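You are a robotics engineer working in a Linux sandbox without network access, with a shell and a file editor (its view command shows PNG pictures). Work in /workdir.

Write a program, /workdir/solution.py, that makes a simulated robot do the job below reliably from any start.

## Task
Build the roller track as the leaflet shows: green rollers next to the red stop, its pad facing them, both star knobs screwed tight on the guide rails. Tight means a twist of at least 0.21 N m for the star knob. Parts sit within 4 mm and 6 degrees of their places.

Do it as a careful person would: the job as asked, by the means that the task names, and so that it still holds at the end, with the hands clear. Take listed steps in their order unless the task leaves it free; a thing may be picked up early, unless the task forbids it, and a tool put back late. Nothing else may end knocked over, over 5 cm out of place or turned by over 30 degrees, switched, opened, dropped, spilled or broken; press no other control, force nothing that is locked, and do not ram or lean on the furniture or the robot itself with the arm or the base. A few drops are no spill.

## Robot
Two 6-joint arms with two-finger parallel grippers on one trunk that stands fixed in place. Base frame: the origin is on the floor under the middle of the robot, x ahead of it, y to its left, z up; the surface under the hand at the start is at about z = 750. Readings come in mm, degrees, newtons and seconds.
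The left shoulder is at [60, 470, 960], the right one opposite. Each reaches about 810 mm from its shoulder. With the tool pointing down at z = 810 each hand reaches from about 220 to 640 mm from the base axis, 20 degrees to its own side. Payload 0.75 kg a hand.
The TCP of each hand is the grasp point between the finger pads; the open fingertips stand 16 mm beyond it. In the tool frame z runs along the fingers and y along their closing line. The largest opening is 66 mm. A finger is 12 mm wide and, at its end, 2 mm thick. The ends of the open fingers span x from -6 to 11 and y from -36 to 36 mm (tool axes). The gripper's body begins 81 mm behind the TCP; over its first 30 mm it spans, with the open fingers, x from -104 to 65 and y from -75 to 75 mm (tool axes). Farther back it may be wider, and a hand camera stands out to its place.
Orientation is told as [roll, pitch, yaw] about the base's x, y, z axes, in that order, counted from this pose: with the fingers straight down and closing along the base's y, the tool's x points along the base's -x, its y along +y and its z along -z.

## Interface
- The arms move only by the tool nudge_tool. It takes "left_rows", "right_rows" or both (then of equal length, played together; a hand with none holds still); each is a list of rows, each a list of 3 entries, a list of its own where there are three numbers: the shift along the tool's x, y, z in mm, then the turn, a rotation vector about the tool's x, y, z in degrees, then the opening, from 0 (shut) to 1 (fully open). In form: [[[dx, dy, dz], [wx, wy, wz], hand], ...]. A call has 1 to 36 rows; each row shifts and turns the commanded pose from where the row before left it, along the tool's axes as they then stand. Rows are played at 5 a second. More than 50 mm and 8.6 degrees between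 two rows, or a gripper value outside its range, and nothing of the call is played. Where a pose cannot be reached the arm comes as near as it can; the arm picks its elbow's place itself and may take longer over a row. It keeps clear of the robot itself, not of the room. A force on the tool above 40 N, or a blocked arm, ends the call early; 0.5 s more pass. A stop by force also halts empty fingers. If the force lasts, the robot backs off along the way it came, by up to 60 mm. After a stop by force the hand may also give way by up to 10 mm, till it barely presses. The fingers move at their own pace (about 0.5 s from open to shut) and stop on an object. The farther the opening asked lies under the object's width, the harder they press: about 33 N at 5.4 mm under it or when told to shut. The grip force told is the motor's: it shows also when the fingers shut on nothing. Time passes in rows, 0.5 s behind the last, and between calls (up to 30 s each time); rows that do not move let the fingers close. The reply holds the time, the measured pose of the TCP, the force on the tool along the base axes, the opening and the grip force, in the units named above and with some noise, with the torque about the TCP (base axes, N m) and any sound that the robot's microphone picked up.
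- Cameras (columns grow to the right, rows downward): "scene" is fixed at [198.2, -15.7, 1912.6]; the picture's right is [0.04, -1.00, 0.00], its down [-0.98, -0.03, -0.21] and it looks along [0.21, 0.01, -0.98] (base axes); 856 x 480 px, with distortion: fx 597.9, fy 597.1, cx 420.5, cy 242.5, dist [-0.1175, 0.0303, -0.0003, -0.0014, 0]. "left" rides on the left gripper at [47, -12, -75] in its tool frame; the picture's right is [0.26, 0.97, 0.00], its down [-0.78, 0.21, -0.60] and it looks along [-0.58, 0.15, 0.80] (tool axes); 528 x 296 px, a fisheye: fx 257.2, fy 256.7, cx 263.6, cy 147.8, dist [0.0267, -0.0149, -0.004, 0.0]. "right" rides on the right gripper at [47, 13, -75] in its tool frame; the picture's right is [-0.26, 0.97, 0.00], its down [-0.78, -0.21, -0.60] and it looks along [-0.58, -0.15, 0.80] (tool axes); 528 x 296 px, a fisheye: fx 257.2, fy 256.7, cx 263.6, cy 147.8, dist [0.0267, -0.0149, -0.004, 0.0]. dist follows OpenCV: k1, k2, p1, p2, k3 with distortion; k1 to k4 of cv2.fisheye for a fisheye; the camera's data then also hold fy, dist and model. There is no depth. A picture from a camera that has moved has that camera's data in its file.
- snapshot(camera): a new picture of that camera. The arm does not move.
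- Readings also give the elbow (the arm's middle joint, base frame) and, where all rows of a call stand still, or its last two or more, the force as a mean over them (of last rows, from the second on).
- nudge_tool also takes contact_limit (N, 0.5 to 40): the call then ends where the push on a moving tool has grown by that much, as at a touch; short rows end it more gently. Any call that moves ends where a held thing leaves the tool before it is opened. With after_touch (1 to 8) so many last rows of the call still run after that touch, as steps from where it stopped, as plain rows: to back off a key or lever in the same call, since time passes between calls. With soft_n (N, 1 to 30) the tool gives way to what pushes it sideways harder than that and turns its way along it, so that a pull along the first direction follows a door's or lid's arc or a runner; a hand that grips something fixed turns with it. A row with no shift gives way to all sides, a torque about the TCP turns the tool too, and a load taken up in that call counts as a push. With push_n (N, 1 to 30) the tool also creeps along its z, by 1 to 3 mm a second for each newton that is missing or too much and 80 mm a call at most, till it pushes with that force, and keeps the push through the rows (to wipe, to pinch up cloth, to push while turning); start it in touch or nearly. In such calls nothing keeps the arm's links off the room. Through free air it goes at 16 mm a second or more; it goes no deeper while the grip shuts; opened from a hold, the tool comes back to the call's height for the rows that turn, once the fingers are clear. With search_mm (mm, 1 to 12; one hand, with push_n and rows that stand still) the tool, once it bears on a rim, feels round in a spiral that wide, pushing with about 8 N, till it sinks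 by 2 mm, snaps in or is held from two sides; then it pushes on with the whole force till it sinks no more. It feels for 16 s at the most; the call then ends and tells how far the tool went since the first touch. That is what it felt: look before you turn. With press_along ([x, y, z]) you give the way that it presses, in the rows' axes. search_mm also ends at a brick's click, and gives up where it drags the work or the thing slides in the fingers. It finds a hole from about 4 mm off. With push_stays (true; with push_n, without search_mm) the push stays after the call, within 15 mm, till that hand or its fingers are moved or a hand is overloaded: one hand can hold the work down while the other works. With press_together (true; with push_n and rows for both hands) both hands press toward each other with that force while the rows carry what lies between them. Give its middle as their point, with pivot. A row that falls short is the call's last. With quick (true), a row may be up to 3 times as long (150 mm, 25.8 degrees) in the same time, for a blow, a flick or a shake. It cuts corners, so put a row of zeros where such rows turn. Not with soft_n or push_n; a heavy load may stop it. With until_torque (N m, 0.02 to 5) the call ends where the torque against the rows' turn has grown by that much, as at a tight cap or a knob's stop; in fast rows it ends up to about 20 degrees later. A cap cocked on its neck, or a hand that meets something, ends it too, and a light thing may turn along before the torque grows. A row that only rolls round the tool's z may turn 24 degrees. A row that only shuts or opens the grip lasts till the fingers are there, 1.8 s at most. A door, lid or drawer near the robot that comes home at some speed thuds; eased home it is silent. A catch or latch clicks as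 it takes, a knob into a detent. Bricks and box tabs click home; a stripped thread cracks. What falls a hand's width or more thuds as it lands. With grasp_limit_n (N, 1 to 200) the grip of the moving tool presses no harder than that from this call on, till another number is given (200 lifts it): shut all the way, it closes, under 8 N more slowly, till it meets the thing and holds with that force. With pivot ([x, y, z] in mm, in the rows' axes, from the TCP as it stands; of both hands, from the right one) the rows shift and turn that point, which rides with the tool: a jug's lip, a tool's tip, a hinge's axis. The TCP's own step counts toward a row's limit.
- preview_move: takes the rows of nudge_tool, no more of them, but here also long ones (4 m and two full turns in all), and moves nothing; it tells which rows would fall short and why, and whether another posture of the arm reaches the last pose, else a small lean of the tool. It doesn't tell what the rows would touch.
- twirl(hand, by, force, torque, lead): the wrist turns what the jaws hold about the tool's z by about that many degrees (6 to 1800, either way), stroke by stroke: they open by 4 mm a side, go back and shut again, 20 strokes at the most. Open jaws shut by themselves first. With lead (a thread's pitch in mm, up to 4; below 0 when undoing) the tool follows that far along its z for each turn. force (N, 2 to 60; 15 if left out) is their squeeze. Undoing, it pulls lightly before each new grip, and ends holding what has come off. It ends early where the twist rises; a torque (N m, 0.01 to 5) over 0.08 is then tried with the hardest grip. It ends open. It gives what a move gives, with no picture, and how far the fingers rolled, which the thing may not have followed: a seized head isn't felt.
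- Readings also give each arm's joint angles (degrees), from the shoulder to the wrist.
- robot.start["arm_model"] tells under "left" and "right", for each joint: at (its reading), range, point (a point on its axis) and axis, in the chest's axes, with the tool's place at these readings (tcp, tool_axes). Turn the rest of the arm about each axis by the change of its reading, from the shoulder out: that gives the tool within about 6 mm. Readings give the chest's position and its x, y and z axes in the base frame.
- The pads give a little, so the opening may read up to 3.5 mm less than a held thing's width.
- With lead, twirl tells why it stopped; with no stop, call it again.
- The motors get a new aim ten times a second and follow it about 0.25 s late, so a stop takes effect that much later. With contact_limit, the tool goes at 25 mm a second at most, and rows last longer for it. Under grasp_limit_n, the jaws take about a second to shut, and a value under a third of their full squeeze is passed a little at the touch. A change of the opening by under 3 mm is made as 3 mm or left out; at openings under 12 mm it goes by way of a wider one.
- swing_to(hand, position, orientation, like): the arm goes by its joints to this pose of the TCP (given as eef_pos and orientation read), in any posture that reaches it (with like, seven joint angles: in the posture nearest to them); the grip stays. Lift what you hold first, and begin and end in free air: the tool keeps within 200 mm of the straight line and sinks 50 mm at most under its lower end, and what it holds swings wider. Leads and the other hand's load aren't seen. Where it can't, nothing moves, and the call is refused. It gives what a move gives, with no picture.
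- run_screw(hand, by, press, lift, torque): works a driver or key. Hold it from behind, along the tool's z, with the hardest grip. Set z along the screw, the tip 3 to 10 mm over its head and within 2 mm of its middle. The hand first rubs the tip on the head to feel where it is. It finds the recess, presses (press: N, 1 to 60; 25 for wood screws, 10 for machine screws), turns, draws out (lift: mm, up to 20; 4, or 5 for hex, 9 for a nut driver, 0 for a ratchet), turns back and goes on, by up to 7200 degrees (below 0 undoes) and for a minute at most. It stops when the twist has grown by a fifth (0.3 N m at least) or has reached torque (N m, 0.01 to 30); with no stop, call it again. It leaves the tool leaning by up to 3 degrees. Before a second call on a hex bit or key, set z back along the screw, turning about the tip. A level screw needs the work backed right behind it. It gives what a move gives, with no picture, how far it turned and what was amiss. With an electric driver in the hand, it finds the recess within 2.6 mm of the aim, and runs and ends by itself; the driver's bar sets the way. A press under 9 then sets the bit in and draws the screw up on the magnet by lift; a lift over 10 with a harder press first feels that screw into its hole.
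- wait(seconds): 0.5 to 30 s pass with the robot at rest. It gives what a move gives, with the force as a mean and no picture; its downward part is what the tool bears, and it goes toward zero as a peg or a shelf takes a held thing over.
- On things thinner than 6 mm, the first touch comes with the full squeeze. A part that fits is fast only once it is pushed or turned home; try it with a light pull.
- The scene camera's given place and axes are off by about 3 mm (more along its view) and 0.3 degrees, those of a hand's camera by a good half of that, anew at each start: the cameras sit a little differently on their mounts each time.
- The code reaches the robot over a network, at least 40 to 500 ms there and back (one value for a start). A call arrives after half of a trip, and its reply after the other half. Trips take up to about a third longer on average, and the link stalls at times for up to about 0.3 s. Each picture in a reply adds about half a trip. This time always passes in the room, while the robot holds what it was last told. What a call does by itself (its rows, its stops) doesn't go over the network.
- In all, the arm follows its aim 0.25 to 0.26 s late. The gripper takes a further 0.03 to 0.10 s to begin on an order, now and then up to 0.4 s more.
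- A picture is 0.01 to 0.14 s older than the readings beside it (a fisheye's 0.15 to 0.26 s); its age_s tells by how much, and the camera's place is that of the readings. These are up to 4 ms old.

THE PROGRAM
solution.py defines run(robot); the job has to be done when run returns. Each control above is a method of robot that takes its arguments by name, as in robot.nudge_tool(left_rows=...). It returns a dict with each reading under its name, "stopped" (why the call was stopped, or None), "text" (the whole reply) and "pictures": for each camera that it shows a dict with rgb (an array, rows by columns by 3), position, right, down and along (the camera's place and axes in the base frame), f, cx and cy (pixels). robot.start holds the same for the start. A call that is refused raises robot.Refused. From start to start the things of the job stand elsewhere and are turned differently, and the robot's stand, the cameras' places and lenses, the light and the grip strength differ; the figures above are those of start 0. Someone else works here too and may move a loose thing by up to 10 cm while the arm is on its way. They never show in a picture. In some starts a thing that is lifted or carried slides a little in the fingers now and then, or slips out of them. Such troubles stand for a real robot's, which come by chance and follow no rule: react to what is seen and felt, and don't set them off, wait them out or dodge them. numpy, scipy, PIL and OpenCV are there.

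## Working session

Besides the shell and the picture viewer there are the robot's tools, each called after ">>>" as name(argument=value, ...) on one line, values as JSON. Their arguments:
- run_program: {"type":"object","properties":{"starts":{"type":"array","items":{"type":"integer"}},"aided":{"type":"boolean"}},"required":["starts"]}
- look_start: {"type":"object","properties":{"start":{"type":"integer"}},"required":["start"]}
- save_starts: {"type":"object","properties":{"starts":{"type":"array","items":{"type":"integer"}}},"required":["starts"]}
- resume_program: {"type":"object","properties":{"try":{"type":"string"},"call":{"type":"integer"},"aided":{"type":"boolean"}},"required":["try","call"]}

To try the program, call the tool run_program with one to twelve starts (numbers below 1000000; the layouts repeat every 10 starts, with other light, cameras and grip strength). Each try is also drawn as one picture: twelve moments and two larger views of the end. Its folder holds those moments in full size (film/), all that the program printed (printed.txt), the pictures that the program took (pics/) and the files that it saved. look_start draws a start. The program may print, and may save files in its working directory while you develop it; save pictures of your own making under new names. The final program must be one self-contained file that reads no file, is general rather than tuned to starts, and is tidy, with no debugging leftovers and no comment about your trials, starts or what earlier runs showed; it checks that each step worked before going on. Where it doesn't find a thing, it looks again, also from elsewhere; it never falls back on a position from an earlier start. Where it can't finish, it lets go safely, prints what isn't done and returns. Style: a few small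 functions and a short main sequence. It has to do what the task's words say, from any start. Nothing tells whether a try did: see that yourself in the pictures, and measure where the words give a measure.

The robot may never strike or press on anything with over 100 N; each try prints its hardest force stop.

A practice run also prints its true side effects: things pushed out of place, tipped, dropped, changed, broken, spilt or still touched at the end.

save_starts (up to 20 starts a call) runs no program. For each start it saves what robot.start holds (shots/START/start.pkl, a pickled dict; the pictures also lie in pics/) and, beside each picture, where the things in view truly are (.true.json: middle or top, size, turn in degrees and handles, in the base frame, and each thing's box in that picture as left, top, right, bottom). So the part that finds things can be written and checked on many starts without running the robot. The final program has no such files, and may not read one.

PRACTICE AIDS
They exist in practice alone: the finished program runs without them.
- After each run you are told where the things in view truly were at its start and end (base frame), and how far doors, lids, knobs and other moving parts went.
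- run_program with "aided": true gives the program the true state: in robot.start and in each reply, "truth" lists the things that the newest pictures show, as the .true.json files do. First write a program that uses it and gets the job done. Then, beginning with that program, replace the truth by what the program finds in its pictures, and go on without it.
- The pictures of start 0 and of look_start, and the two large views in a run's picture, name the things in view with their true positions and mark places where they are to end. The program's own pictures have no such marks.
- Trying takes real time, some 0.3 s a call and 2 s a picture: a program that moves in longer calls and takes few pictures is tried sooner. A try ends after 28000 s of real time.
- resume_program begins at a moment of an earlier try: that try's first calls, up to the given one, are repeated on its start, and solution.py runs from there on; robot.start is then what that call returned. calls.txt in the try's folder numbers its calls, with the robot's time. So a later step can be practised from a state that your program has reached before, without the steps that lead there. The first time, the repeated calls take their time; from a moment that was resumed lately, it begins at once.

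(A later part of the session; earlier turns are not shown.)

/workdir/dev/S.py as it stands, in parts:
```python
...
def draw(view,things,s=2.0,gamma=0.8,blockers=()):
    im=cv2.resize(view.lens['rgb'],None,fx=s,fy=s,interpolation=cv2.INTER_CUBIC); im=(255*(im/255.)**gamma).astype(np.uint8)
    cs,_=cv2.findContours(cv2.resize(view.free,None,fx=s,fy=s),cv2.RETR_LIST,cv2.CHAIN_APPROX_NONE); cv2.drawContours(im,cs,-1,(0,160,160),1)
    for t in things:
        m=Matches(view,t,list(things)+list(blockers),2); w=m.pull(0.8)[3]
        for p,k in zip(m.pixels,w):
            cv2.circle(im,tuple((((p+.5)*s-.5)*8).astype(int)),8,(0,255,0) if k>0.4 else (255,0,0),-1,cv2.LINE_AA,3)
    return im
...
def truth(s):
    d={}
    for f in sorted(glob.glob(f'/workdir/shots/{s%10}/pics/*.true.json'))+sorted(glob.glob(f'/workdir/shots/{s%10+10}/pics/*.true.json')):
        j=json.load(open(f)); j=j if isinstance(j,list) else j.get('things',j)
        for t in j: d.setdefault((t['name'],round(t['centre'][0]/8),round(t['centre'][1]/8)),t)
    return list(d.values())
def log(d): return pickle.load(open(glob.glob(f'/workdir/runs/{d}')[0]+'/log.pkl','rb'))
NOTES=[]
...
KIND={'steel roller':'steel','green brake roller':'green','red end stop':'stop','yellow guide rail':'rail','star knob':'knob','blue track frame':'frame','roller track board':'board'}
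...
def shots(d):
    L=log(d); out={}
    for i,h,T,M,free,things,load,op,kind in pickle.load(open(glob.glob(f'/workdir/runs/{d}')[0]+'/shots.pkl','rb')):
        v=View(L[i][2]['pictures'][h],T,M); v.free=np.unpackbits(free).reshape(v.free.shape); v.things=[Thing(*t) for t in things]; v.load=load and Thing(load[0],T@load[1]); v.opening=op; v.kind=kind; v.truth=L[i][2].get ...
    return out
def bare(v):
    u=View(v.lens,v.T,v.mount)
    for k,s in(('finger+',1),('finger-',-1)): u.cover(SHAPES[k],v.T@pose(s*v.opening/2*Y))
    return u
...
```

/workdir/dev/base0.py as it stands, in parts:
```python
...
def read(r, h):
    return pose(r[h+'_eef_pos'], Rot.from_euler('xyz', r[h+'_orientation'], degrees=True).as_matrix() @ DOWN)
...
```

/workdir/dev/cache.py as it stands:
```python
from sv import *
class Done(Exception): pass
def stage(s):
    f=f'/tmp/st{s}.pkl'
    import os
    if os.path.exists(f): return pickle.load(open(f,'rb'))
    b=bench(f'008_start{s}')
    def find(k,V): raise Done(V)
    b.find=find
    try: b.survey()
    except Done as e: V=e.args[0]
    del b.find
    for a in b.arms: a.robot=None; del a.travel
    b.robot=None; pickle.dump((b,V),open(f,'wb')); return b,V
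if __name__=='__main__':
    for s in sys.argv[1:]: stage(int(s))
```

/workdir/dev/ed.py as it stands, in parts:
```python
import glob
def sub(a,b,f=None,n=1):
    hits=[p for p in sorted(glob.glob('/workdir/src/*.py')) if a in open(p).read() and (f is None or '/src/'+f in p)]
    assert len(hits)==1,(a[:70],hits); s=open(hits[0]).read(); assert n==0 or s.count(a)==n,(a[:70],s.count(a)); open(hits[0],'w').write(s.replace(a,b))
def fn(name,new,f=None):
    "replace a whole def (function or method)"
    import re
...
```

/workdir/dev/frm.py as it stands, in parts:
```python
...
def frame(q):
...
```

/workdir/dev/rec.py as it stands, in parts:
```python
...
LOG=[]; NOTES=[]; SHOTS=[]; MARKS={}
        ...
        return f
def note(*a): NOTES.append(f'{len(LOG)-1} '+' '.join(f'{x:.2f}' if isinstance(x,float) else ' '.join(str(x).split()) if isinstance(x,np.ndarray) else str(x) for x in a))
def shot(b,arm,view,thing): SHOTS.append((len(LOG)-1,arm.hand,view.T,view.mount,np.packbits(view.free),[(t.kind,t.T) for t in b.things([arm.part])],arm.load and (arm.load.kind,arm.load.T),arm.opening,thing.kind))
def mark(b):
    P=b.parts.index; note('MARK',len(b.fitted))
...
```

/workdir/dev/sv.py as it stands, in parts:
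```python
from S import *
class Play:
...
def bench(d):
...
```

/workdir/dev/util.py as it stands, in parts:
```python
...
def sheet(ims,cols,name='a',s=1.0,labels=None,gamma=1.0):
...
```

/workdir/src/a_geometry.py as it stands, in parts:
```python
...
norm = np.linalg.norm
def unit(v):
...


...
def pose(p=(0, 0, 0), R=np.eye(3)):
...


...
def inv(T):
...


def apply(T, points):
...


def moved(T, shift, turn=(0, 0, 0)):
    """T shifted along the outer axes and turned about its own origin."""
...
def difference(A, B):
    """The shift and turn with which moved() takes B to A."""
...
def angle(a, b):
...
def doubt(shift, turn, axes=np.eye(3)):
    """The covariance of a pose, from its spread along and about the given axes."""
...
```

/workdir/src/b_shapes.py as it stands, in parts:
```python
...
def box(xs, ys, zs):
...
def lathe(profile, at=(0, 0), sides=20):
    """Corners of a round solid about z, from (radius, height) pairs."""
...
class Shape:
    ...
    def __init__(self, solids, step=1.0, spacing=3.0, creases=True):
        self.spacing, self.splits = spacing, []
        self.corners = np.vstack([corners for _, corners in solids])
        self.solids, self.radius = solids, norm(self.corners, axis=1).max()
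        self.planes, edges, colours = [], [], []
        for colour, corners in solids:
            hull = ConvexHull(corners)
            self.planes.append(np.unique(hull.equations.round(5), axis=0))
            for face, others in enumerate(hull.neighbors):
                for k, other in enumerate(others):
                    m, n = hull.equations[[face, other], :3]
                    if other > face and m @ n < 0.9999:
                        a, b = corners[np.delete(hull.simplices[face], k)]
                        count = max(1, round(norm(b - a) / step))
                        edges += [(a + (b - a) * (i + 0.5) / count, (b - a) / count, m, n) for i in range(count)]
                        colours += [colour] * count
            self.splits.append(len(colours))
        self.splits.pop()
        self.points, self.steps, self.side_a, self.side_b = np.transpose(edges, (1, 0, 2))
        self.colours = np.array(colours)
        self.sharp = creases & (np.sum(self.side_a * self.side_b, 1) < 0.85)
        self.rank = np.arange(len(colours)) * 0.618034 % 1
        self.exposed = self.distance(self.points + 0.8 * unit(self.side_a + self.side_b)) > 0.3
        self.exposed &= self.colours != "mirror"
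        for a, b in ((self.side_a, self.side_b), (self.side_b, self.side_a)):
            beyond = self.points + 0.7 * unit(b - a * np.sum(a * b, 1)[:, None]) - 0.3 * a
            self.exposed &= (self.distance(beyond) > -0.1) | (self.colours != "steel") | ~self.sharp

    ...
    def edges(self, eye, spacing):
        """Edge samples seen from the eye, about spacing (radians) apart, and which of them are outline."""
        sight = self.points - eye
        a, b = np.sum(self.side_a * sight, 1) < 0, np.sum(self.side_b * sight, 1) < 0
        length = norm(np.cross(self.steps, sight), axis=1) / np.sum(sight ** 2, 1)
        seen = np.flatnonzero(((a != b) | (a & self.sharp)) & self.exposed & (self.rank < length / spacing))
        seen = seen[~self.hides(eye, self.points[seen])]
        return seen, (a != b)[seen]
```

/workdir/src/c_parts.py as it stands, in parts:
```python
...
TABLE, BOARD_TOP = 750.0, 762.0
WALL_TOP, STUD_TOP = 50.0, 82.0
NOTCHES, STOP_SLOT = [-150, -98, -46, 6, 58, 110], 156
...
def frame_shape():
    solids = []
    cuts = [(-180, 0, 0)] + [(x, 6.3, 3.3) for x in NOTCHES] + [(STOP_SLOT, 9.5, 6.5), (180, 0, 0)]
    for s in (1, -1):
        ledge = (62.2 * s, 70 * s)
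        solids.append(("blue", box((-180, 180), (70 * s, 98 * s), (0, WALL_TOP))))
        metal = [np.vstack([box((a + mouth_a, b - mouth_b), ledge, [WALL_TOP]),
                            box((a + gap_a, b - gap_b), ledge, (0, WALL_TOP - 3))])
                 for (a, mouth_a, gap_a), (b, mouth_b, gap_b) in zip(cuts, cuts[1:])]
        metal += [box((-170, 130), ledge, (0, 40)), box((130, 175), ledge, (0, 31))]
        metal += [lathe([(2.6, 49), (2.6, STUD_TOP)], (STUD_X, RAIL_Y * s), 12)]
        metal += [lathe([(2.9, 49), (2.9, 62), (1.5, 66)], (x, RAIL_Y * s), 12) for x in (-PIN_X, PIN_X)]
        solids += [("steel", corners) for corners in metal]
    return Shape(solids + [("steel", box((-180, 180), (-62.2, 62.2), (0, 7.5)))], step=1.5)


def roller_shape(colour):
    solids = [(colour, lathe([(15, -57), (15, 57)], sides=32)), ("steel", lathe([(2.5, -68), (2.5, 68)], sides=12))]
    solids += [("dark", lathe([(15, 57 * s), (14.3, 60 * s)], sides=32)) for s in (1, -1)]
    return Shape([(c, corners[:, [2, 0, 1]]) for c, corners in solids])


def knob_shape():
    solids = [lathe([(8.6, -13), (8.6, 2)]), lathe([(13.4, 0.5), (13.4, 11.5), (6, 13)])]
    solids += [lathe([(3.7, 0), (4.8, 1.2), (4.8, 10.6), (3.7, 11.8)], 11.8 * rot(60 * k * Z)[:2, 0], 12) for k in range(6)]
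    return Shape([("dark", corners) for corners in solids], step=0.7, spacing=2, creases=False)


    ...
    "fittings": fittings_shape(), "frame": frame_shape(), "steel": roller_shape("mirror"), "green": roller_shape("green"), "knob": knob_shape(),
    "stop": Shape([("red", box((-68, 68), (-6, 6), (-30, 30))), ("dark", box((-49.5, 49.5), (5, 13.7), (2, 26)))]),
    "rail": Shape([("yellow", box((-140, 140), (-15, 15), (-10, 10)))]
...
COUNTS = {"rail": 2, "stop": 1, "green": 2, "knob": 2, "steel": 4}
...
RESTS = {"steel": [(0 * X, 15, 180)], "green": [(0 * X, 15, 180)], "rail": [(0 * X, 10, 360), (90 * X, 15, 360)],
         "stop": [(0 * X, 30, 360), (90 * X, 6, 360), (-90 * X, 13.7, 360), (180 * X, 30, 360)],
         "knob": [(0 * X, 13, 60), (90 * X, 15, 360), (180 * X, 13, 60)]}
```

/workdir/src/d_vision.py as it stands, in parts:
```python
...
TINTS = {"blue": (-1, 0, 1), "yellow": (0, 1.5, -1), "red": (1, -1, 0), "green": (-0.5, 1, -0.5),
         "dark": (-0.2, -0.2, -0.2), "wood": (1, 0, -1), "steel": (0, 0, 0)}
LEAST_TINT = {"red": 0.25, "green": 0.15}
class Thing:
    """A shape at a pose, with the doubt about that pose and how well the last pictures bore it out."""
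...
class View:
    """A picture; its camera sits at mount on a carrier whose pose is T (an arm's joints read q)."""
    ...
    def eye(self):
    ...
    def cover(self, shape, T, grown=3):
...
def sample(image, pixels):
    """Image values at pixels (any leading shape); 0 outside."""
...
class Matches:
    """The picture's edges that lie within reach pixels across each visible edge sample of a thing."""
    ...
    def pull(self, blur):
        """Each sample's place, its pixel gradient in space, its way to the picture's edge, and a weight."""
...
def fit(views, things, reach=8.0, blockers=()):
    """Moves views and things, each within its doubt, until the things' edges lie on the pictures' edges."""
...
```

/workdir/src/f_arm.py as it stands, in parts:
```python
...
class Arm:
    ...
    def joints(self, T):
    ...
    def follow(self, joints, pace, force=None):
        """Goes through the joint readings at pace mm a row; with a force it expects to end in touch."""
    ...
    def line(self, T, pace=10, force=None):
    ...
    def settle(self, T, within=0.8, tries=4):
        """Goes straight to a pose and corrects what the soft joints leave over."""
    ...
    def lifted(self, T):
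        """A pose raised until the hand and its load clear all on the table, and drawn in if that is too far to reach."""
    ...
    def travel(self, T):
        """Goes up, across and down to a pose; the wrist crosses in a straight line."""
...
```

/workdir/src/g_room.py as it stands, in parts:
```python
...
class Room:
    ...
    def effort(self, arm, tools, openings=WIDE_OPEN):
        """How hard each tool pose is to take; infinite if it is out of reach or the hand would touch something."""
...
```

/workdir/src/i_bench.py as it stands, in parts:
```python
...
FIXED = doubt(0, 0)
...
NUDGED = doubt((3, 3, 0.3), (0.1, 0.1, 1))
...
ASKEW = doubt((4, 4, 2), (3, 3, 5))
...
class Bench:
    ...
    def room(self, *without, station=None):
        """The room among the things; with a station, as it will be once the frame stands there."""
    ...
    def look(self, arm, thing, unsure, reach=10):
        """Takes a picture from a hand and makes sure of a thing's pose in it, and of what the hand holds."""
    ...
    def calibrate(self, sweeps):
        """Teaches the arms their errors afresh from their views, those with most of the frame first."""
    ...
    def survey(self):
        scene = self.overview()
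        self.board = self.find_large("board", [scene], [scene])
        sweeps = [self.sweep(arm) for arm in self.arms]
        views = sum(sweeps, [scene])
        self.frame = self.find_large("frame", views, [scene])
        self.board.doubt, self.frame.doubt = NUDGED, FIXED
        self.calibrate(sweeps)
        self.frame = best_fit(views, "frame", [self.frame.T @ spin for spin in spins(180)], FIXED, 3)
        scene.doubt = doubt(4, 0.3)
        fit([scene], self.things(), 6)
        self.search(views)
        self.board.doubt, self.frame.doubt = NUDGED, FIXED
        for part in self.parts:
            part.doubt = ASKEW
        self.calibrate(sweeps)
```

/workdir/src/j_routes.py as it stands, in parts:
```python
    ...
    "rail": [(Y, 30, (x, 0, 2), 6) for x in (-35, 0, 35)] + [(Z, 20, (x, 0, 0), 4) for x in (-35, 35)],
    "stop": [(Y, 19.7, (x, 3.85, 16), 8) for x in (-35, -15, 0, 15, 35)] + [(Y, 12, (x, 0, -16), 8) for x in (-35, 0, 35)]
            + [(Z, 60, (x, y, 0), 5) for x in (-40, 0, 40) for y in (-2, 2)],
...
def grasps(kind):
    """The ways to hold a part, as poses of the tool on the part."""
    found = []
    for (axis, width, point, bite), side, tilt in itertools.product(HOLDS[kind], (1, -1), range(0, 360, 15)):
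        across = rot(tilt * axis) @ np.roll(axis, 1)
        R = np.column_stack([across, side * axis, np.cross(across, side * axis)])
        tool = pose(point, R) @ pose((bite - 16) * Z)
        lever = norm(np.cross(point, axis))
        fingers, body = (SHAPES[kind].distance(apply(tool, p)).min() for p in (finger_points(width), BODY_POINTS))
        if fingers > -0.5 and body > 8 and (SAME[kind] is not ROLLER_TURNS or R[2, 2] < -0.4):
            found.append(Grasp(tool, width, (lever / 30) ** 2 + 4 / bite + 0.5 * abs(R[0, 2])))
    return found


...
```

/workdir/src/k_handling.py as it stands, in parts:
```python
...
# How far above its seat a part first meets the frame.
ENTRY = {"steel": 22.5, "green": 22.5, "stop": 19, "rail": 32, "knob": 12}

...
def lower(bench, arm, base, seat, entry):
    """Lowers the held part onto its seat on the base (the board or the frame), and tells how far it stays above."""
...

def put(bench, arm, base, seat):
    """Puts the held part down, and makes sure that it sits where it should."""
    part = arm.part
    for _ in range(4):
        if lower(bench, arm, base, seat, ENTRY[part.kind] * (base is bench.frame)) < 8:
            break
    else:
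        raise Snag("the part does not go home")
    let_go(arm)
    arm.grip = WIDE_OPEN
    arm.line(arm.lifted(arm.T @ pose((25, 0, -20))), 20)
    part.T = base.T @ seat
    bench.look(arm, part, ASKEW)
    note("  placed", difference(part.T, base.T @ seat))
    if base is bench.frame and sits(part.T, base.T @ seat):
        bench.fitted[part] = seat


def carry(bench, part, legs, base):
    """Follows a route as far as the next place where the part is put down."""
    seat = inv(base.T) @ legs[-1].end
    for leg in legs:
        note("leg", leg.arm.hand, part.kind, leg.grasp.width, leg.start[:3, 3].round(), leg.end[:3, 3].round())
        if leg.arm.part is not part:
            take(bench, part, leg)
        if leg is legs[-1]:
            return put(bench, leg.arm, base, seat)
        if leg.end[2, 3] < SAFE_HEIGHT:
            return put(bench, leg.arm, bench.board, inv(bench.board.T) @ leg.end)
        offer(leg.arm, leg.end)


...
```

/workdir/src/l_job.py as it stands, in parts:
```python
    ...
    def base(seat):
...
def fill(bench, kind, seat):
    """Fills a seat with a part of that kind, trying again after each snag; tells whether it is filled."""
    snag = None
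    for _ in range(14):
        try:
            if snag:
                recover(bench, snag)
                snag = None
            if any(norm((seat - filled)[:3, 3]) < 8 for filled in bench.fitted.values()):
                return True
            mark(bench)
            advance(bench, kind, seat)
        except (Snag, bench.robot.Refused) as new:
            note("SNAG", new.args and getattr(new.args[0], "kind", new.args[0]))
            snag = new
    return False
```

```bash
cd /workdir/dev && cat > mkset.py <<'E'
from cache import *
for s in map(int,sys.argv[1:]):
    b,V=stage(s); T=log(f'008_start{s}')[0][2]['truth']; T=T+[t for t in truth(s)]
    b.board,b.frame=Thing('board',b.board.T),Thing('frame',b.frame.T)
    for k in COUNTS: b.find(k,V)
    pickle.dump(([(v.lens,v.T,v.mount,v.free) for v in V[1:]],[(t.kind,t.T) for t in b.things()],T),open(f'/tmp/set{s}.pkl','wb'))
E
cat > dims.py <<'E'
from S import *
def coord(k,v,tol=0.15,sym=True,cond=lambda p:True): return lambda p:(((abs((abs(p[:,k]) if sym else p[:,k])-v)<tol)&cond(p))*(np.sign(p[:,k]) if sym else 1))[:,None]*np.eye(3)[k]
def radial(k,cond,at=0): return lambda p:cond(p)[:,None]*unit((p-at)*(1-np.eye(3)[k]))
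def groups(runs):
    for s in range(20,30):
        V,th,T=pickle.load(open(f'/tmp/set{s}.pkl','rb')); views=[]
        for lens,P,M,free in V: v=View(lens,P,M); v.free=free; views.append(v)
        yield views,[Thing(*t) for t in th],T,None
    for d in runs:
        for i,v in shots(d).items():
            u=bare(v); u.load=v.load
            yield [u],v.things+([v.load] if v.load else []),v.truth,v.load
def solve(P,runs,weight=1):
    names=[(k,n) for k in P for n in P[k]]+[('','dark bias')]; N=len(names); HH=np.eye(N)/4; gg=np.zeros(N)
    for views,things,T,load in groups(runs):
        f=[t for t in T if 'frame' in t['name']]; F=[t for t in things if t.kind=='frame'][0]
        if f: W=pose(f[0]['centre']-41*Z-F.T[:3,3])
        for x in views+things: x.T=W@x.T
        for v in views: v.doubt=doubt(1.5,0.4)
        for t in things: t.doubt=doubt(1.5,1) if t.kind not in('board','frame') else NUDGED
        fit(views,things,5); all_=things; things=[t for t in things if t.support>0.55]
        bodies=views+things; n=6*len(bodies); H=np.zeros((n+N,)*2); g=np.zeros(n+N)
        for i,b in enumerate(bodies):
            c=b.T[:3,3]; D=doubt(3,1); e=np.zeros(6)
            if b in things and b.kind!='board':
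                c=apply(b.T,{'stop':4*Y,'frame':41*Z}.get(b.kind,0*Z)); tr=[t for t in T if KIND.get(t['name'])==b.kind and norm(t['centre']-c)<8]
                if tr: e[:3]=tr[0]['centre']-c; D=doubt((0.4,0.4,0.3 if b is load else 0.15),1)
            A=np.linalg.inv(D); H[6*i:6*i+6,6*i:6*i+6]=A; g[6*i:6*i+6]=A@e
        for v in views:
            for t in things:
                m=Matches(v,t,all_,3)
                if not len(m.points): continue
                pts,gr,gap,w=m.pull(1.3); J=np.zeros((len(pts),n+N))
                for b,sg in((t,1),(v,-1)): i=6*bodies.index(b); J[:,i:i+6]=sg*np.c_[gr,np.radians(np.cross(pts-b.T[:3,3],gr))]
                for nm,fn in P.get(t.kind,{}).items(): J[:,n+names.index((t.kind,nm))]=np.sum(gr*(fn(m.points)@t.T[:3,:3].T),1)
                a,b=(sample(v.rgb,m.pixels+s*2*m.across).sum(1)+30 for s in(1,-1)); J[:,-1]=-(a-b)/(a+b)
                H+=J.T*w@J; g+=J.T@(w*gap)
        K=H[n:,:n]@np.linalg.inv(H[:n,:n]); HH+=H[n:,n:]-K@H[:n,n:]; gg+=g[n:]-K@g[:n]
    C=np.linalg.inv(HH); print('; '.join(f'{k} {n} {x:+.2f}~{s:.2f}' for (k,n),x,s in zip(names,C@gg,np.sqrt(np.diag(C)))))
E
./par mkset.py; ./py <<'E'
from dims import *
r=lambda p:np.hypot(p[:,1],p[:,2])
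roll={'r':radial(0,lambda p:r(p)>14.6),'57':coord(0,57),'60':coord(0,60,cond=lambda p:r(p)>5),'capr':radial(0,lambda p:(abs(p[:,0])>59.9)&(r(p)>5)),'68':coord(0,68),'axle':radial(0,lambda p:r(p)<4)}
rz=lambda p:np.hypot(p[:,0],p[:,1])
P={'steel':roll,'green':roll,
'stop':{'68':coord(0,68),'6':coord(1,6),'30':coord(2,30),'49.5':coord(0,49.5,cond=lambda p:p[:,1]>6.2),'13.7':coord(1,13.7),'2':coord(2,2,cond=lambda p:p[:,1]>6.2),'26':coord(2,26,cond=lambda p:p[:,1]>6.2)},
'rail':{'140':coord(0,140),'15':coord(1,15),'10':coord(2,10),'pin':coord(0,120,4,cond=lambda p:abs(p[:,1])<4),'stud':coord(0,-30,4,False,cond=lambda p:abs(p[:,1])<4)},
'frame':{'180':coord(0,180),'98':coord(1,98),'70':coord(1,70),'62.2':coord(1,62.2),'50':coord(2,50),'7.5':coord(2,7.5),'82':coord(2,82),'66':coord(2,66,cond=lambda p:abs(p[:,0])>100),'80':coord(1,80,4,cond=lambda p:p[:,2]>51),'pin':coord(0,120,4,cond=lambda p:p[:,2]>51),'stud':coord(0,-30,4,False,cond=lambda p:p[:,2]>51)},
'knob':{'hub':radial(2,lambda p:p[:,2]<-1),'head':radial(2,lambda p:(p[:,2]>0)&(rz(p)>10)),'top':lambda p:(p[:,2:]>10)*Z,'under':lambda p:((abs(p[:,2:])<1.5)&(rz(p)>10)[:,None])*Z}}
solve(P,['009*','011*'])
E
```

```text
Traceback (most recent call last):
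  File "/workdir/dev/mkset.py", line 5, in <module>
    for k in COUNTS: b.find(k,V)
                     ~~~~~~^^^^^
  File "/workdir/src/i_bench.py", line 132, in find
    for T in [T for T in distinct(hits, 40) if self.vacant(kind, T)][:10]:
                                               ~~~~~~~~~~~^^^^^^^^^
  File "/workdir/src/i_bench.py", line 155, in vacant
    return all(thing.shape.distance(apply(inv(thing.T), core)).min() > 0 for thing in [*self.things([self.board]), *others])
                                                                                        ~~~~~~~~~~~^^^^^^^^^^^^^^
  File "/workdir/src/i_bench.py", line 38, in things
    return [thing for thing in (self.board, self.frame, *self.parts) if thing not in (None, self.left.part, self.right.part, *without)]
                                                                                            ^^^^^^^^^^^^^^
AttributeError: 'Arm' object has no attribute 'part'
Traceback (most recent call last):
  File "/workdir/dev/mkset.py", line 5, in <module>
    for k in COUNTS: b.find(k,V)
                     ~~~~~~^^^^^
  File "/workdir/src/i_bench.py", line 132, in find
    for T in [T for T in distinct(hits, 40) if self.vacant(kind, T)][:10]:
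                                               ~~~~~~~~~~~^^^^^^^^^
  File "/workdir/src/i_bench.py", line 155, in vacant
    return all(thing.shape.distance(apply(inv(thing.T), core)).min() > 0 for thing in [*self.things([self.board]), *others])
                                                                                        ~~~~~~~~~~~^^^^^^^^^^^^^^
  File "/workdir/src/i_bench.py", line 38, in things
    return [thing for thing in (self.board, self.frame, *self.parts) if thing not in (None, self.left.part, self.right.part, *without)]
                                                                                            ^^^^^^^^^^^^^^
AttributeError: 'Arm' object has no attribute 'part'Traceback (most recent call last):
  File "<stdin>", line 11, in <module>
  File "/workdir/dev/dims.py", line 15, in solve
    for views,things,T,load in groups(runs):
                               ~~~~~~^^^^^^
  File "/workdir/dev/dims.py", line 6, in groups
    V,th,T=pickle.load(open(f'/tmp/set{s}.pkl','rb')); views=[]
                       ~~~~^^^^^^^^^^^^^^^^^^^^^^^^^
FileNotFoundError: [Errno 2] No such file or directory: '/tmp/set20.pkl'
```

```bash
cd /workdir/dev && rm /tmp/st2*.pkl /tmp/b2*.pkl; time ./par mkset.py; cat > d1.py <<'E'
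from dims import *
r=lambda p:np.hypot(p[:,1],p[:,2])
roll={'r':radial(0,lambda p:r(p)>14.6),'57':coord(0,57),'60':coord(0,60,cond=lambda p:r(p)>5),'capr':radial(0,lambda p:(abs(p[:,0])>59.9)&(r(p)>5)),'68':coord(0,68),'axle':radial(0,lambda p:r(p)<4)}
rz=lambda p:np.hypot(p[:,0],p[:,1])
P={'steel':roll,'green':roll,
'stop':{'68':coord(0,68),'6':coord(1,6),'30':coord(2,30),'49.5':coord(0,49.5,1,cond=lambda p:p[:,1]>6.2),'13.7':coord(1,13.7,.4),'2':coord(2,2,cond=lambda p:p[:,1]>6.2),'26':coord(2,26,cond=lambda p:p[:,1]>6.2)},
'rail':{'140':coord(0,140),'15':coord(1,15),'10':coord(2,10),'pin':coord(0,120,4,cond=lambda p:abs(p[:,1])<4),'stud':coord(0,-30,4,False,cond=lambda p:abs(p[:,1])<4)},
'frame':{'180':coord(0,180),'98':coord(1,98),'70':coord(1,70),'62.2':coord(1,62.2),'50':coord(2,50),'7.5':coord(2,7.5),'82':coord(2,82),'66':coord(2,66,cond=lambda p:abs(p[:,0])>100),'80':coord(1,80,4,cond=lambda p:p[:,2]>51),'pin':coord(0,120,4,cond=lambda p:p[:,2]>51),'stud':coord(0,-30,4,False,cond=lambda p:p[:,2]>51)},
'knob':{'hub':radial(2,lambda p:p[:,2]<-1),'head':radial(2,lambda p:(p[:,2]>0)&(rz(p)>10)),'top':lambda p:(p[:,2:]>10)*Z,'under':lambda p:((abs(p[:,2:])<1.5)&(rz(p)>10)[:,None])*Z}}
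solve(P,sys.argv[1:])
E
time OMP_NUM_THREADS=1 python3 d1.py '009*' '011*'
```

```text
Traceback (most recent call last):
  File "/workdir/dev/mkset.py", line 3, in <module>
    b,V=stage(s); T=log(f'008_start{s}')[0][2]['truth']; T=T+[t for t in truth(s)]
        ~~~~~^^^
  File "/workdir/dev/cache.py", line 10, in stage
    try: b.survey()
         ~~~~~~~~^^
  File "/workdir/src/i_bench.py", line 223, in survey
    self.search(views)
    ~~~~~~~~~~~^^^^^^^
  File "/workdir/src/i_bench.py", line 210, in search
    self.find(kind, views, on_frame)
    ~~~~~~~~~^^^^^^^^^^^^^^^^^^^^^^^
TypeError: stage.<locals>.find() takes 2 positional arguments but 3 were given
Traceback (most recent call last):
  File "/workdir/dev/mkset.py", line 3, in <module>
    b,V=stage(s); T=log(f'008_start{s}')[0][2]['truth']; T=T+[t for t in truth(s)]
        ~~~~~^^^
  File "/workdir/dev/cache.py", line 10, in stage
    try: b.survey()
         ~~~~~~~~^^
  File "/workdir/src/i_bench.py", line 223, in survey
    self.search(views)
    ~~~~~~~~~~~^^^^^^^
  File "/workdir/src/i_bench.py", line 210, in search
    self.find(kind, views, on_frame)
    ~~~~~~~~~^^^^^^^^^^^^^^^^^^^^^^^
TypeError: stage.<locals>.find() takes 2 positional arguments but 3 were given
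real	0m13.025s
user	0m24.312s
sys	0m0.652s
Traceback (most recent call last):
  File "/workdir/dev/d1.py", line 10, in <module>
    solve(P,sys.argv[1:])
    ~~~~~^^^^^^^^^^^^^^^^
  File "/workdir/dev/dims.py", line 15, in solve
    for views,things,T,load in groups(runs):
                               ~~~~~~^^^^^^
  File "/workdir/dev/dims.py", line 6, in groups
    V,th,T=pickle.load(open(f'/tmp/set{s}.pkl','rb')); views=[]
                       ~~~~^^^^^^^^^^^^^^^^^^^^^^^^^
FileNotFoundError: [Errno 2] No such file or directory: '/tmp/set20.pkl'

real	0m1.315s
user	0m1.207s
sys	0m0.103s
```

```bash
cd /workdir/dev && sed -i 's/def find(k,V):/def find(k,V,o):/' cache.py; ./par mkset.py 2>&1 | tail -5; OMP_NUM_THREADS=1 python3 d1.py '009*' '011*' 2>&1 | tail -5
```

```text
steel r +0.11~0.04; steel 57 +0.08~0.04; steel 60 +0.08~0.04; steel capr +0.52~0.05; steel 68 -0.14~0.07; steel axle -0.45~0.05; green r -0.00~0.01; green 57 +0.31~0.03; green 60 +0.16~0.04; green capr +0.15~0.06; green 68 -0.18~0.08; green axle -0.33~0.05; stop 68 -0.32~0.07; stop 6 -0.11~0.02; stop 30 -0.48~0.06; stop 49.5 -0.37~0.10; stop 13.7 +0.14~0.03; stop 2 -1.11~0.15; stop 26 -1.19~0.09; rail 140 +0.03~0.06; rail 15 -0.04~0.01; rail 10 -0.19~0.02; rail pin +0.16~0.09; rail stud -0.00~0.08; frame 180 -0.40~0.03; frame 98 -0.44~0.02; frame 70 +0.03~0.02; frame 62.2 -0.06~0.02; frame 50 -0.48~0.04; frame 7.5 -0.41~0.06; frame 82 -0.46~0.12; frame 66 -0.66~0.12; frame 80 -0.04~0.03; frame pin +0.05~0.05; frame stud +0.08~0.06; knob hub +0.46~0.09; knob head +0.57~0.03; knob top -0.35~0.11; knob under -0.67~0.13;  dark bias +0.01~0.02
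```

```bash
cd /workdir/dev && python3 - <<'E'
from ed import *
sub('lathe([(15, -57), (15, 57)], sides=32)), ("steel", lathe([(2.5, -68), (2.5, 68)], sides=12))]','lathe([(15, -57.2), (15, 57.2)], sides=32)), ("steel", lathe([(2.3, -68), (2.3, 68)], sides=12))]')
sub('[(15, 57 * s), (14.3, 60 * s)]','[(15, 57.2 * s), (14.6, 60 * s)]')
sub('box((-68, 68), (-6, 6), (-30, 30))), ("dark", box((-49.5, 49.5), (5, 13.7), (2, 26)))','box((-67.7, 67.7), (-5.9, 5.9), (-29.6, 29.6))), ("dark", box((-49.2, 49.2), (5, 13.9), (1, 24.8)))')
sub('(-90 * X, 13.7, 360)','(-90 * X, 14, 360)')
sub('(Y, 19.7, (x, 3.85, 16), 8)','(Y, 20, (x, 4, 16), 8)')
sub('("blue", box((-180, 180), (70 * s, 98 * s), (0, WALL_TOP)))','("blue", box((-179.6, 179.6), (70 * s, 97.6 * s), (0, WALL_TOP)))')
sub('WALL_TOP, STUD_TOP = 50.0, 82.0','WALL_TOP, STUD_TOP = 49.6, 81.6')
sub('lathe([(8.6, -13), (8.6, 2)]), lathe([(13.4, 0.5), (13.4, 11.5), (6, 13)])','lathe([(9, -13), (9, 2)]), lathe([(14, 0), (14, 11.2), (6, 12.7)])')
sub('[(3.7, 0), (4.8, 1.2), (4.8, 10.6), (3.7, 11.8)], 11.8 *','[(3.7, -0.6), (4.8, 0.6), (4.8, 10.3), (3.7, 11.5)], 12.4 *')
E
sed -i "s/coord(0,57)/coord(0,57.2)/; s/r(p)>14.6/r(p)>14.8/; s/'68':coord(0,68),'6':coord(1,6),'30':coord(2,30)/'68':coord(0,67.7),'6':coord(1,5.9),'30':coord(2,29.6)/; s/coord(2,2,cond/coord(2,1,cond/; s/coord(2,26,cond/coord(2,24.8,cond/; s/coord(0,180),'98':coord(1,98)/coord(0,179.8,.3),'98':coord(1,97.6)/; s/coord(2,50)/coord(2,49.6)/; s/coord(2,82)/coord(2,81.6)/" d1.py; sed -i 's/3.85\*Y/4*Y/g' S.py
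(OMP_NUM_THREADS=1 python3 d1.py '009*' '011*' 2>&1 | tail -5) & ./py <<'E'
from sv import *
b=bench('009*'); b.survey(); print('\n'.join(n for n in NOTES if 'rail' in n)); print([(p.T[:3,3],angle(p.T[:3,2],Z)) for p in b.parts if p.kind=='rail'])
M=pickle.load(open(glob.glob('../runs/009*/marks.pkl')[0],'rb'))
print([(T[:3,3],angle(T[:3,2],Z)) for k,T in M[31]['parts'] if k=='rail'])
E
wait
```

```text
  cand rail [ 451. -268.  772.] 0.94 787
  cand rail [ 450. -202.  772.] 0.88 799
[(array([ 450.67, -267.76,  772.16]), np.float64(0.1762759003980176)), (array([ 455.62, -180.66,  767.77]), np.float64(6.3272780802793465))]
[(array([ 450.84, -267.95,  772.69]), np.float64(0.0502209232978948)), (array([ 456.82, -179.06,  769.79]), np.float64(7.087460161436582))]
steel r -0.04~0.04; steel 57 +0.00~0.04; steel 60 -0.08~0.04; steel capr +0.40~0.05; steel 68 -0.12~0.08; steel axle -0.36~0.04; green r -0.02~0.01; green 57 +0.18~0.03; green 60 +0.01~0.04; green capr +0.04~0.05; green 68 -0.13~0.09; green axle -0.20~0.05; stop 68 -0.03~0.07; stop 6 -0.04~0.02; stop 30 -0.18~0.06; stop 49.5 -0.16~0.10; stop 13.7 -0.01~0.04; stop 2 -0.19~0.15; stop 26 -0.22~0.10; rail 140 +0.02~0.06; rail 15 -0.03~0.01; rail 10 -0.21~0.02; rail pin +0.17~0.09; rail stud +0.00~0.08; frame 180 -0.28~0.03; frame 98 -0.05~0.02; frame 70 +0.02~0.02; frame 62.2 -0.05~0.02; frame 50 -0.31~0.04; frame 7.5 -0.54~0.06; frame 82 -0.27~0.13; frame 66 -0.66~0.11; frame 80 +0.02~0.03; frame pin +0.01~0.05; frame stud +0.13~0.06; knob hub +0.04~0.09; knob head -0.00~0.03; knob top +0.00~0.11; knob under -0.17~0.12;  dark bias -0.03~0.02
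```

```bash
cd /workdir/dev && python3 - <<'E'
from ed import *
sub('lathe([(15, 57.2 * s), (14.6, 60 * s)], sides=32)','lathe([(15, 57.3 * s), (14.4, 58.6 * s), (13.2, 59.7 * s), (12, 60 * s)], sides=32)')
sub('(15, -57.2), (15, 57.2)','(15, -57.3), (15, 57.3)')
sub('(-62.2, 62.2), (0, 7.5)','(-62.2, 62.2), (0, 7.1)')
sub('''        self.exposed &= self.colours != "mirror"
''','')
sub('''        self.rank =''','''        self.range = np.where(self.colours == "mirror", 115, np.inf)
        self.rank =''')
sub('''        length = norm(np.cross(self.steps, sight), axis=1) / np.sum(sight ** 2, 1)
''','''        far = norm(sight, axis=1)
        length = norm(np.cross(self.steps, sight), axis=1) / far ** 2 * (far < self.range)
''')
sub('''        self.board.doubt, self.frame.doubt = NUDGED, FIXED
        for part in self.parts:
            part.doubt = ASKEW
        self.calibrate(sweeps)
''','')
E
./py <<'E'
for d in('009*','010*','011*'):
    for i,v in shots(d).items():
        F=next(t for t in v.things if t.kind=='frame'); B=v.things[0]
        u=bare(v); t=v.load
        if not t:
            t=min((t for t in v.things if t.kind==v.kind),key=lambda t:norm(t.T[:3,3]-apply(v.T,40*Z)))
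            if norm(t.T[:3,3]-v.T[:3,3])>70: continue
            t.doubt=ASKEW; u.doubt=doubt(.6,.15); fit([u],[B,F,t],8,v.things)
        else:
            t.doubt=doubt((4,.3,4),(1,6,1),v.T[:3,:3]); fit([u],[t],16); u.cover(t.shape,t.T); F.doubt=B.doubt=NUDGED;  u.doubt=doubt(.6,.15); fit([u],[B,F],6,v.things)
        tp=min([x for x in v.truth if KIND.get(x['name'])==t.kind],key=lambda x:norm(x['centre']-t.T[:3,3]))
        print(d,i,t.kind,'held'*bool(v.load),apply(t.T,4*Y*(t.kind=='stop'))-F.T[:3,3]-np.subtract(tp['centre'],(425,30,762)),round(t.support,2),t.samples,round(90-angle(t.T[:3,0],Z),1))
E
```

```text
009* 36 steel  [-0.81  0.81  1.76] 0.69 42 0.1Traceback (most recent call last):
  File "<stdin>", line 11, in <module>
  File "/workdir/src/d_vision.py", line 149, in fit
    matches = [Matches(v, t, list(things) + list(blockers), reach) for v in views for t in things]
               ~~~~~~~^^^^^^^^^^^^^^^^^^^^^^^^^^^^^^^^^^^^^^^^^^^^
  File "/workdir/src/d_vision.py", line 116, in __init__
    tint = np.array([TINTS[c] for c in thing.shape.colours[seen[keep]]]).reshape(-1, 3) * outline[keep, None]
                     ~~~~~^^^
KeyError: np.str_('mirror')
```

```bash
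cd /workdir/dev && python3 - <<'E'
from ed import *
sub('"steel": (0, 0, 0)}','"steel": (0, 0, 0), "mirror": (0, 0, 0)}')
E
cat > lerr.py <<'E'
from S import *
o={}
for d in sys.argv[1:]:
    for i,v in shots(d).items():
        F=next(t for t in v.things if t.kind=='frame'); B=v.things[0]
        u=bare(v); t=v.load
        if not t:
            t=min((t for t in v.things if t.kind==v.kind),key=lambda t:norm(t.T[:3,3]-apply(v.T,40*Z)))
            if norm(t.T[:3,3]-v.T[:3,3])>70: continue
            t.doubt=ASKEW; u.doubt=doubt(.6,.15); fit([u],[B,F,t],8,v.things)
        else:
            t.doubt=doubt((4,.3,4),(1,6,1),v.T[:3,:3]); fit([u],[t],16); u.cover(t.shape,t.T); F.doubt=B.doubt=NUDGED;  u.doubt=doubt(.6,.15); fit([u],[B,F],6,v.things)
        tp=min([x for x in v.truth if KIND.get(x['name'])==t.kind],key=lambda x:norm(x['centre']-t.T[:3,3]))
        o.setdefault((t.kind,'held'*bool(v.load)),[]).append('%d: %.1f %.1f %.1f p%.1f s%.2f'%(i,*(apply(t.T,4*Y*(t.kind=='stop'))-F.T[:3,3]-np.subtract(tp['centre'],(425,30,762))),90-angle(t.T[:3,0],Z),t.support))
for k in o: print(k,' | '.join(o[k]))
E
OMP_NUM_THREADS=1 python3 lerr.py '009*' '010*' '011*'
```

```text
('steel', '') 36: -0.8 0.8 1.8 p0.1 s0.69 | 58: -0.4 1.7 1.5 p0.7 s0.88 | 80: -1.3 0.5 2.4 p-0.2 s0.90 | 102: -1.6 -0.4 1.9 p-1.2 s0.88
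('steel', 'held') 44: 1.7 -0.2 0.7 p-1.6 s0.68 | 46: 0.8 -0.3 0.8 p-0.9 s0.75 | 64: 1.9 -0.9 0.5 p0.1 s0.81 | 66: 0.3 0.6 0.4 p-1.2 s0.75 | 86: -1.0 -0.2 0.9 p-0.1 s0.72 | 88: -0.4 -0.2 1.2 p-2.5 s0.71 | 108: 0.1 1.5 1.1 p-0.4 s0.76 | 110: -1.2 0.2 2.5 p2.3 s0.77
('green', '') 124: -0.4 0.2 1.0 p-0.1 s0.82 | 4: -0.2 0.1 1.1 p-0.9 s0.84 | 26: -0.0 -0.6 0.5 p0.4 s0.87 | 4: -0.9 0.3 1.3 p-0.8 s0.85 | 26: 0.8 1.6 1.3 p-0.2 s0.97
('green', 'held') 32: -0.9 -1.5 -0.2 p0.7 s0.86 | 34: -1.8 0.9 0.2 p0.6 s0.95 | 11: -0.8 -2.6 0.1 p0.4 s0.76 | 13: -1.0 -0.1 -0.3 p0.0 s0.88 | 32: 3.8 -0.7 -0.3 p0.4 s0.46 | 34: 3.5 0.0 -0.5 p-0.0 s0.45
('stop', '') 49: 1.9 0.2 2.4 p-0.8 s0.90 | 68: -1.6 0.1 0.7 p19.4 s0.78 | 87: -0.4 -0.1 0.7 p18.9 s0.77
('stop', 'held') 55: -0.5 -0.7 3.2 p-1.9 s0.73 | 57: -1.4 -1.9 3.0 p-0.8 s0.76 | 74: -0.6 -0.3 1.9 p-0.6 s0.51 | 76: -1.3 -1.3 2.6 p0.1 s0.51
```

```bash
cd /workdir/dev && ./py <<'E'
S=shots('011*'); ims=[]
for i in(32,34):
    v=S[i]; u=bare(v); t=v.load; t.T=moved(t.T,-3.5*X); ims.append(draw(u,[t],1.45)); T0=t.T; t.doubt=doubt((4,.3,4),(1,6,1),v.T[:3,:3]); fit([u],[t],16); print(difference(t.T,T0),t.support); ims.append(draw(u,[t],1.45))
sheet([i[:,250:620] for i in ims],4)
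E
```

```text
[ 3.15  0.01  0.04 -0.01 -0.06  0.02] 0.8039486323013922
[ 2.32 -0.01  0.16  0.   -0.38 -0.02] 0.9635708921823155
```

View /workdir/v/a.png

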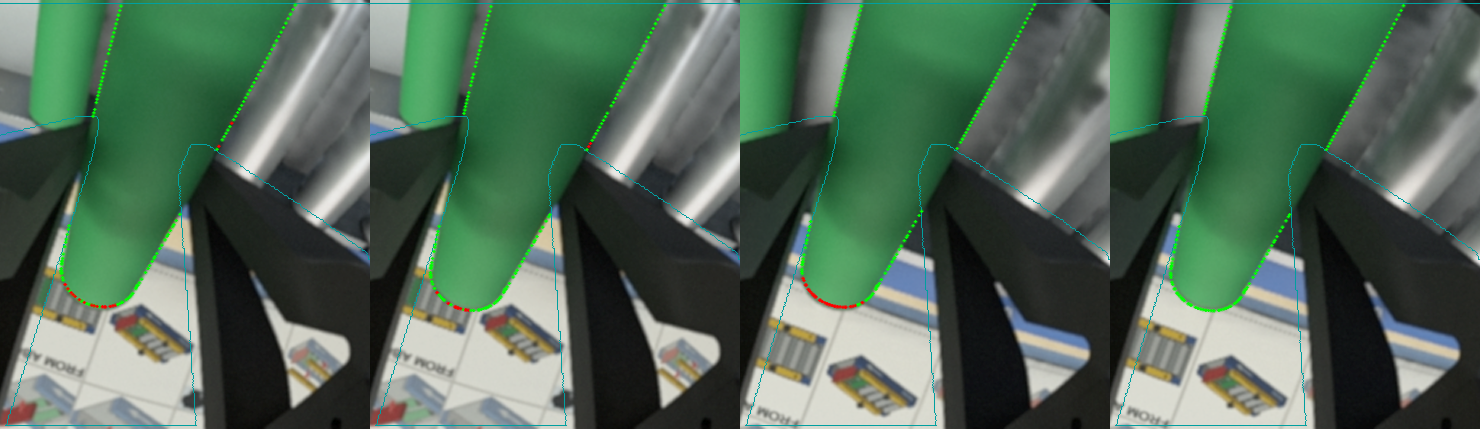

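```bash
cd /workdir/dev && python3 - <<'E'
from ed import *
sub('''        lever = norm(np.cross(point, axis))
''','''        lever = norm(np.cross(point, axis))
        askance = abs(apply(tool, (47, 0, -75))[0]) * (kind != "knob")
''')
sub('4 / bite + 0.5 * abs(R[0, 2])','4 / bite + askance / 50 + 3 * R[0, 2] ** 2 * (kind != "knob")')
sub('ENTRY = {"steel": 22.5, "green": 22.5,','ENTRY = {"steel": 21.5, "green": 21.5,')
fn('lower','''
def holding(arm, T, height=0):
    """The tool's pose when the held part is that high above a pose."""
    return moved(T, height * Z) @ inv(arm.load.T)


def height_above(arm, T):
    return (arm.T @ arm.load.T - T)[2, 3]


def hover(bench, arm, place):
    """Brings the held part to a pose over the frame, looking at both on the way."""
    arm.travel(arm.lifted(holding(arm, bench.frame.T @ place, 36)))
    bench.look(arm, bench.frame, NUDGED)
    arm.line(holding(arm, bench.frame.T @ place, 6), 20)
    bench.look(arm, bench.frame, NUDGED)
    arm.settle(holding(arm, bench.frame.T @ place), within=0.6, tries=5)
    note("  hover", difference(arm.T, holding(arm, bench.frame.T @ place)))


def slot_in(bench, arm, seat):
    """Lowers a roller or the stop one end first, and rests that end against its wall before the other follows."""
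    entry, axis = ENTRY[arm.part.kind], seat[:3, 0]
    stages = [(-3.5, entry + 11, 6), (-3.5, entry - 1, 6), (3.5, entry - 1, 6), (3, entry - 7, 0), (1, 10, 0), (0, 0, 0)]
    ways = np.array([[moved(seat, side * x * axis + z * Z, side * tilt * np.cross(Z, axis)) for x, z, tilt in stages] for side in (1, -1)])
    way = ways[bench.room().effort(arm, bench.frame.T @ ways[:, 2] @ inv(arm.load.T), arm.opening).argmin()]
    hover(bench, arm, way[0])
    arm.follow(arm.joints(bench.frame.T @ way[1:] @ inv(arm.load.T)), 3, force=-3 * Z)
    note("  down", difference(arm.T, holding(arm, bench.frame.T @ seat)))
    return height_above(arm, bench.frame.T @ seat) < 8


def thread_on(bench, arm, seat):
    hover(bench, arm, moved(seat, (ENTRY[arm.part.kind] + 4) * Z))
    arm.line(holding(arm, bench.frame.T @ seat, 24), 3, force=-2 * Z)
    note("  down", difference(arm.T, holding(arm, bench.frame.T @ seat)))
    bench.look(arm, bench.frame, NUDGED)
    arm.line(holding(arm, bench.frame.T @ seat), 3, force=-4 * Z)
    note("  down", difference(arm.T, holding(arm, bench.frame.T @ seat)))
    return height_above(arm, bench.frame.T @ seat) < 4
''')
sub('''    for _ in range(4):
        if lower(bench, arm, base, seat, ENTRY[part.kind] * (base is bench.frame)) < 8:
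            break
    else:
        raise''','''    method = {"rail": thread_on, "knob": screw_on}.get(part.kind, slot_in)
    if base is bench.board:
        set_down(bench, arm, base.T @ seat)
    elif not any(method(bench, arm, seat) for _ in range(4)):
        raise''')
sub('''def put(bench''','''def screw_on(bench, arm, seat):
    hover(bench, arm, moved(seat, (ENTRY[arm.part.kind] + 4) * Z))
    mark(bench)
    raise KeyError


def set_down(bench, arm, T):
    arm.travel(arm.lifted(holding(arm, T, 40)))
    bench.look(arm, bench.board, NUDGED)
    arm.settle(holding(arm, T, 8), within=2)
    arm.line(holding(arm, T), 3, force=-Z)


def put(bench''')
sub('''        if leg is legs[-1]:
''','''        mark(bench)
        if leg is legs[-1]:
''')
E
cat > /tmp/e.py <<'E'
s=open('/workdir/dev/rec.py').read()
s=s.replace("def note(*a): NOTES.append(f'{len(LOG)-1} '","def note(*a): NOTES.append(f'{len(LOG)-1} '")
open('/workdir/dev/rec.py','w').write(s)
E
head -3 ../runs/011*/calls.txt; tail -2 ../runs/011*/calls.txt | cut -c1-200; ./go 10 009 120
```

```text
1 3.3 s nudge_tool
2 8.3 s nudge_tool
3 8.6 s snapshot
257 549.2 s nudge_tool
258 549.4 s snapshot
```

>>> resume_program(try="009_start26", call=120, aided=true)

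```text
start 26: the program ran to its end; ended at 1289 s after 396 calls; force stops 1, the hardest at 46 N; side effects: track knob1 is still touched; picture: runs/012_start26/film.png
truly, at the start (base frame, mm): blue track frame middle [425.0, 30.0, 803.0], turned -90.0 degrees; steel roller middle [365.0, 294.0, 777.0], turned -90.0 degrees; steel roller middle [373.0, 564.0, 765.0], turned 97.0 degrees; steel roller middle [525.0, 295.0, 777.0], turned -90.0 degrees; steel roller middle [525.0, 425.0, 777.0], turned -90.0 degrees; green brake roller middle [365.0, 359.0, 777.0], turned -90.0 degrees; green brake roller middle [525.0, 360.0, 777.0], turned -90.0 degrees; red end stop middle [596.0, -413.0, 792.0], turned -172.0 degrees; yellow guide rail middle [445.0, -206.0, 772.0], turned -180.0 degrees; yellow guide rail middle [445.0, -272.0, 772.0], turned -180.0 degrees; star knob middle [305.0, -401.0, 775.0], turned -161.0 degrees; star knob middle [399.0, -321.0, 775.0], turned -83.0 degrees; roller track board middle [445.0, 30.0, 762.0], turned -90.0 degrees
truly, at the end (base frame, mm): blue track frame middle [335.0, -142.0, 803.0], turned -91.0 degrees; steel roller middle [334.0, -148.0, 805.0], turned -91.0 degrees; steel roller middle [336.0, 8.0, 805.0], turned 89.0 degrees; steel roller middle [336.0, -96.0, 805.0], turned -91.0 degrees; steel roller middle [335.0, -44.0, 805.0], turned -91.0 degrees; green brake roller middle [335.0, -251.0, 805.0], turned 89.0 degrees; green brake roller middle [336.0, -200.0, 805.0], turned -91.0 degrees; red end stop middle [334.0, -294.0, 822.0], turned -91.0 degrees; yellow guide rail middle [211.0, -192.0, 777.0], turned -90.0 degrees; yellow guide rail middle [415.0, -143.0, 822.0],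 turned -91.0 degrees; star knob middle [215.0, -569.0, 775.0], turned -162.0 degrees; star knob middle [416.0, -114.0, 860.0], turned -118.0 degrees; roller track board middle [360.0, -140.0, 762.0], turned -91.0 degrees; leaflet middle [762.0, 91.0, 883.0], turned -91.0 degrees
```

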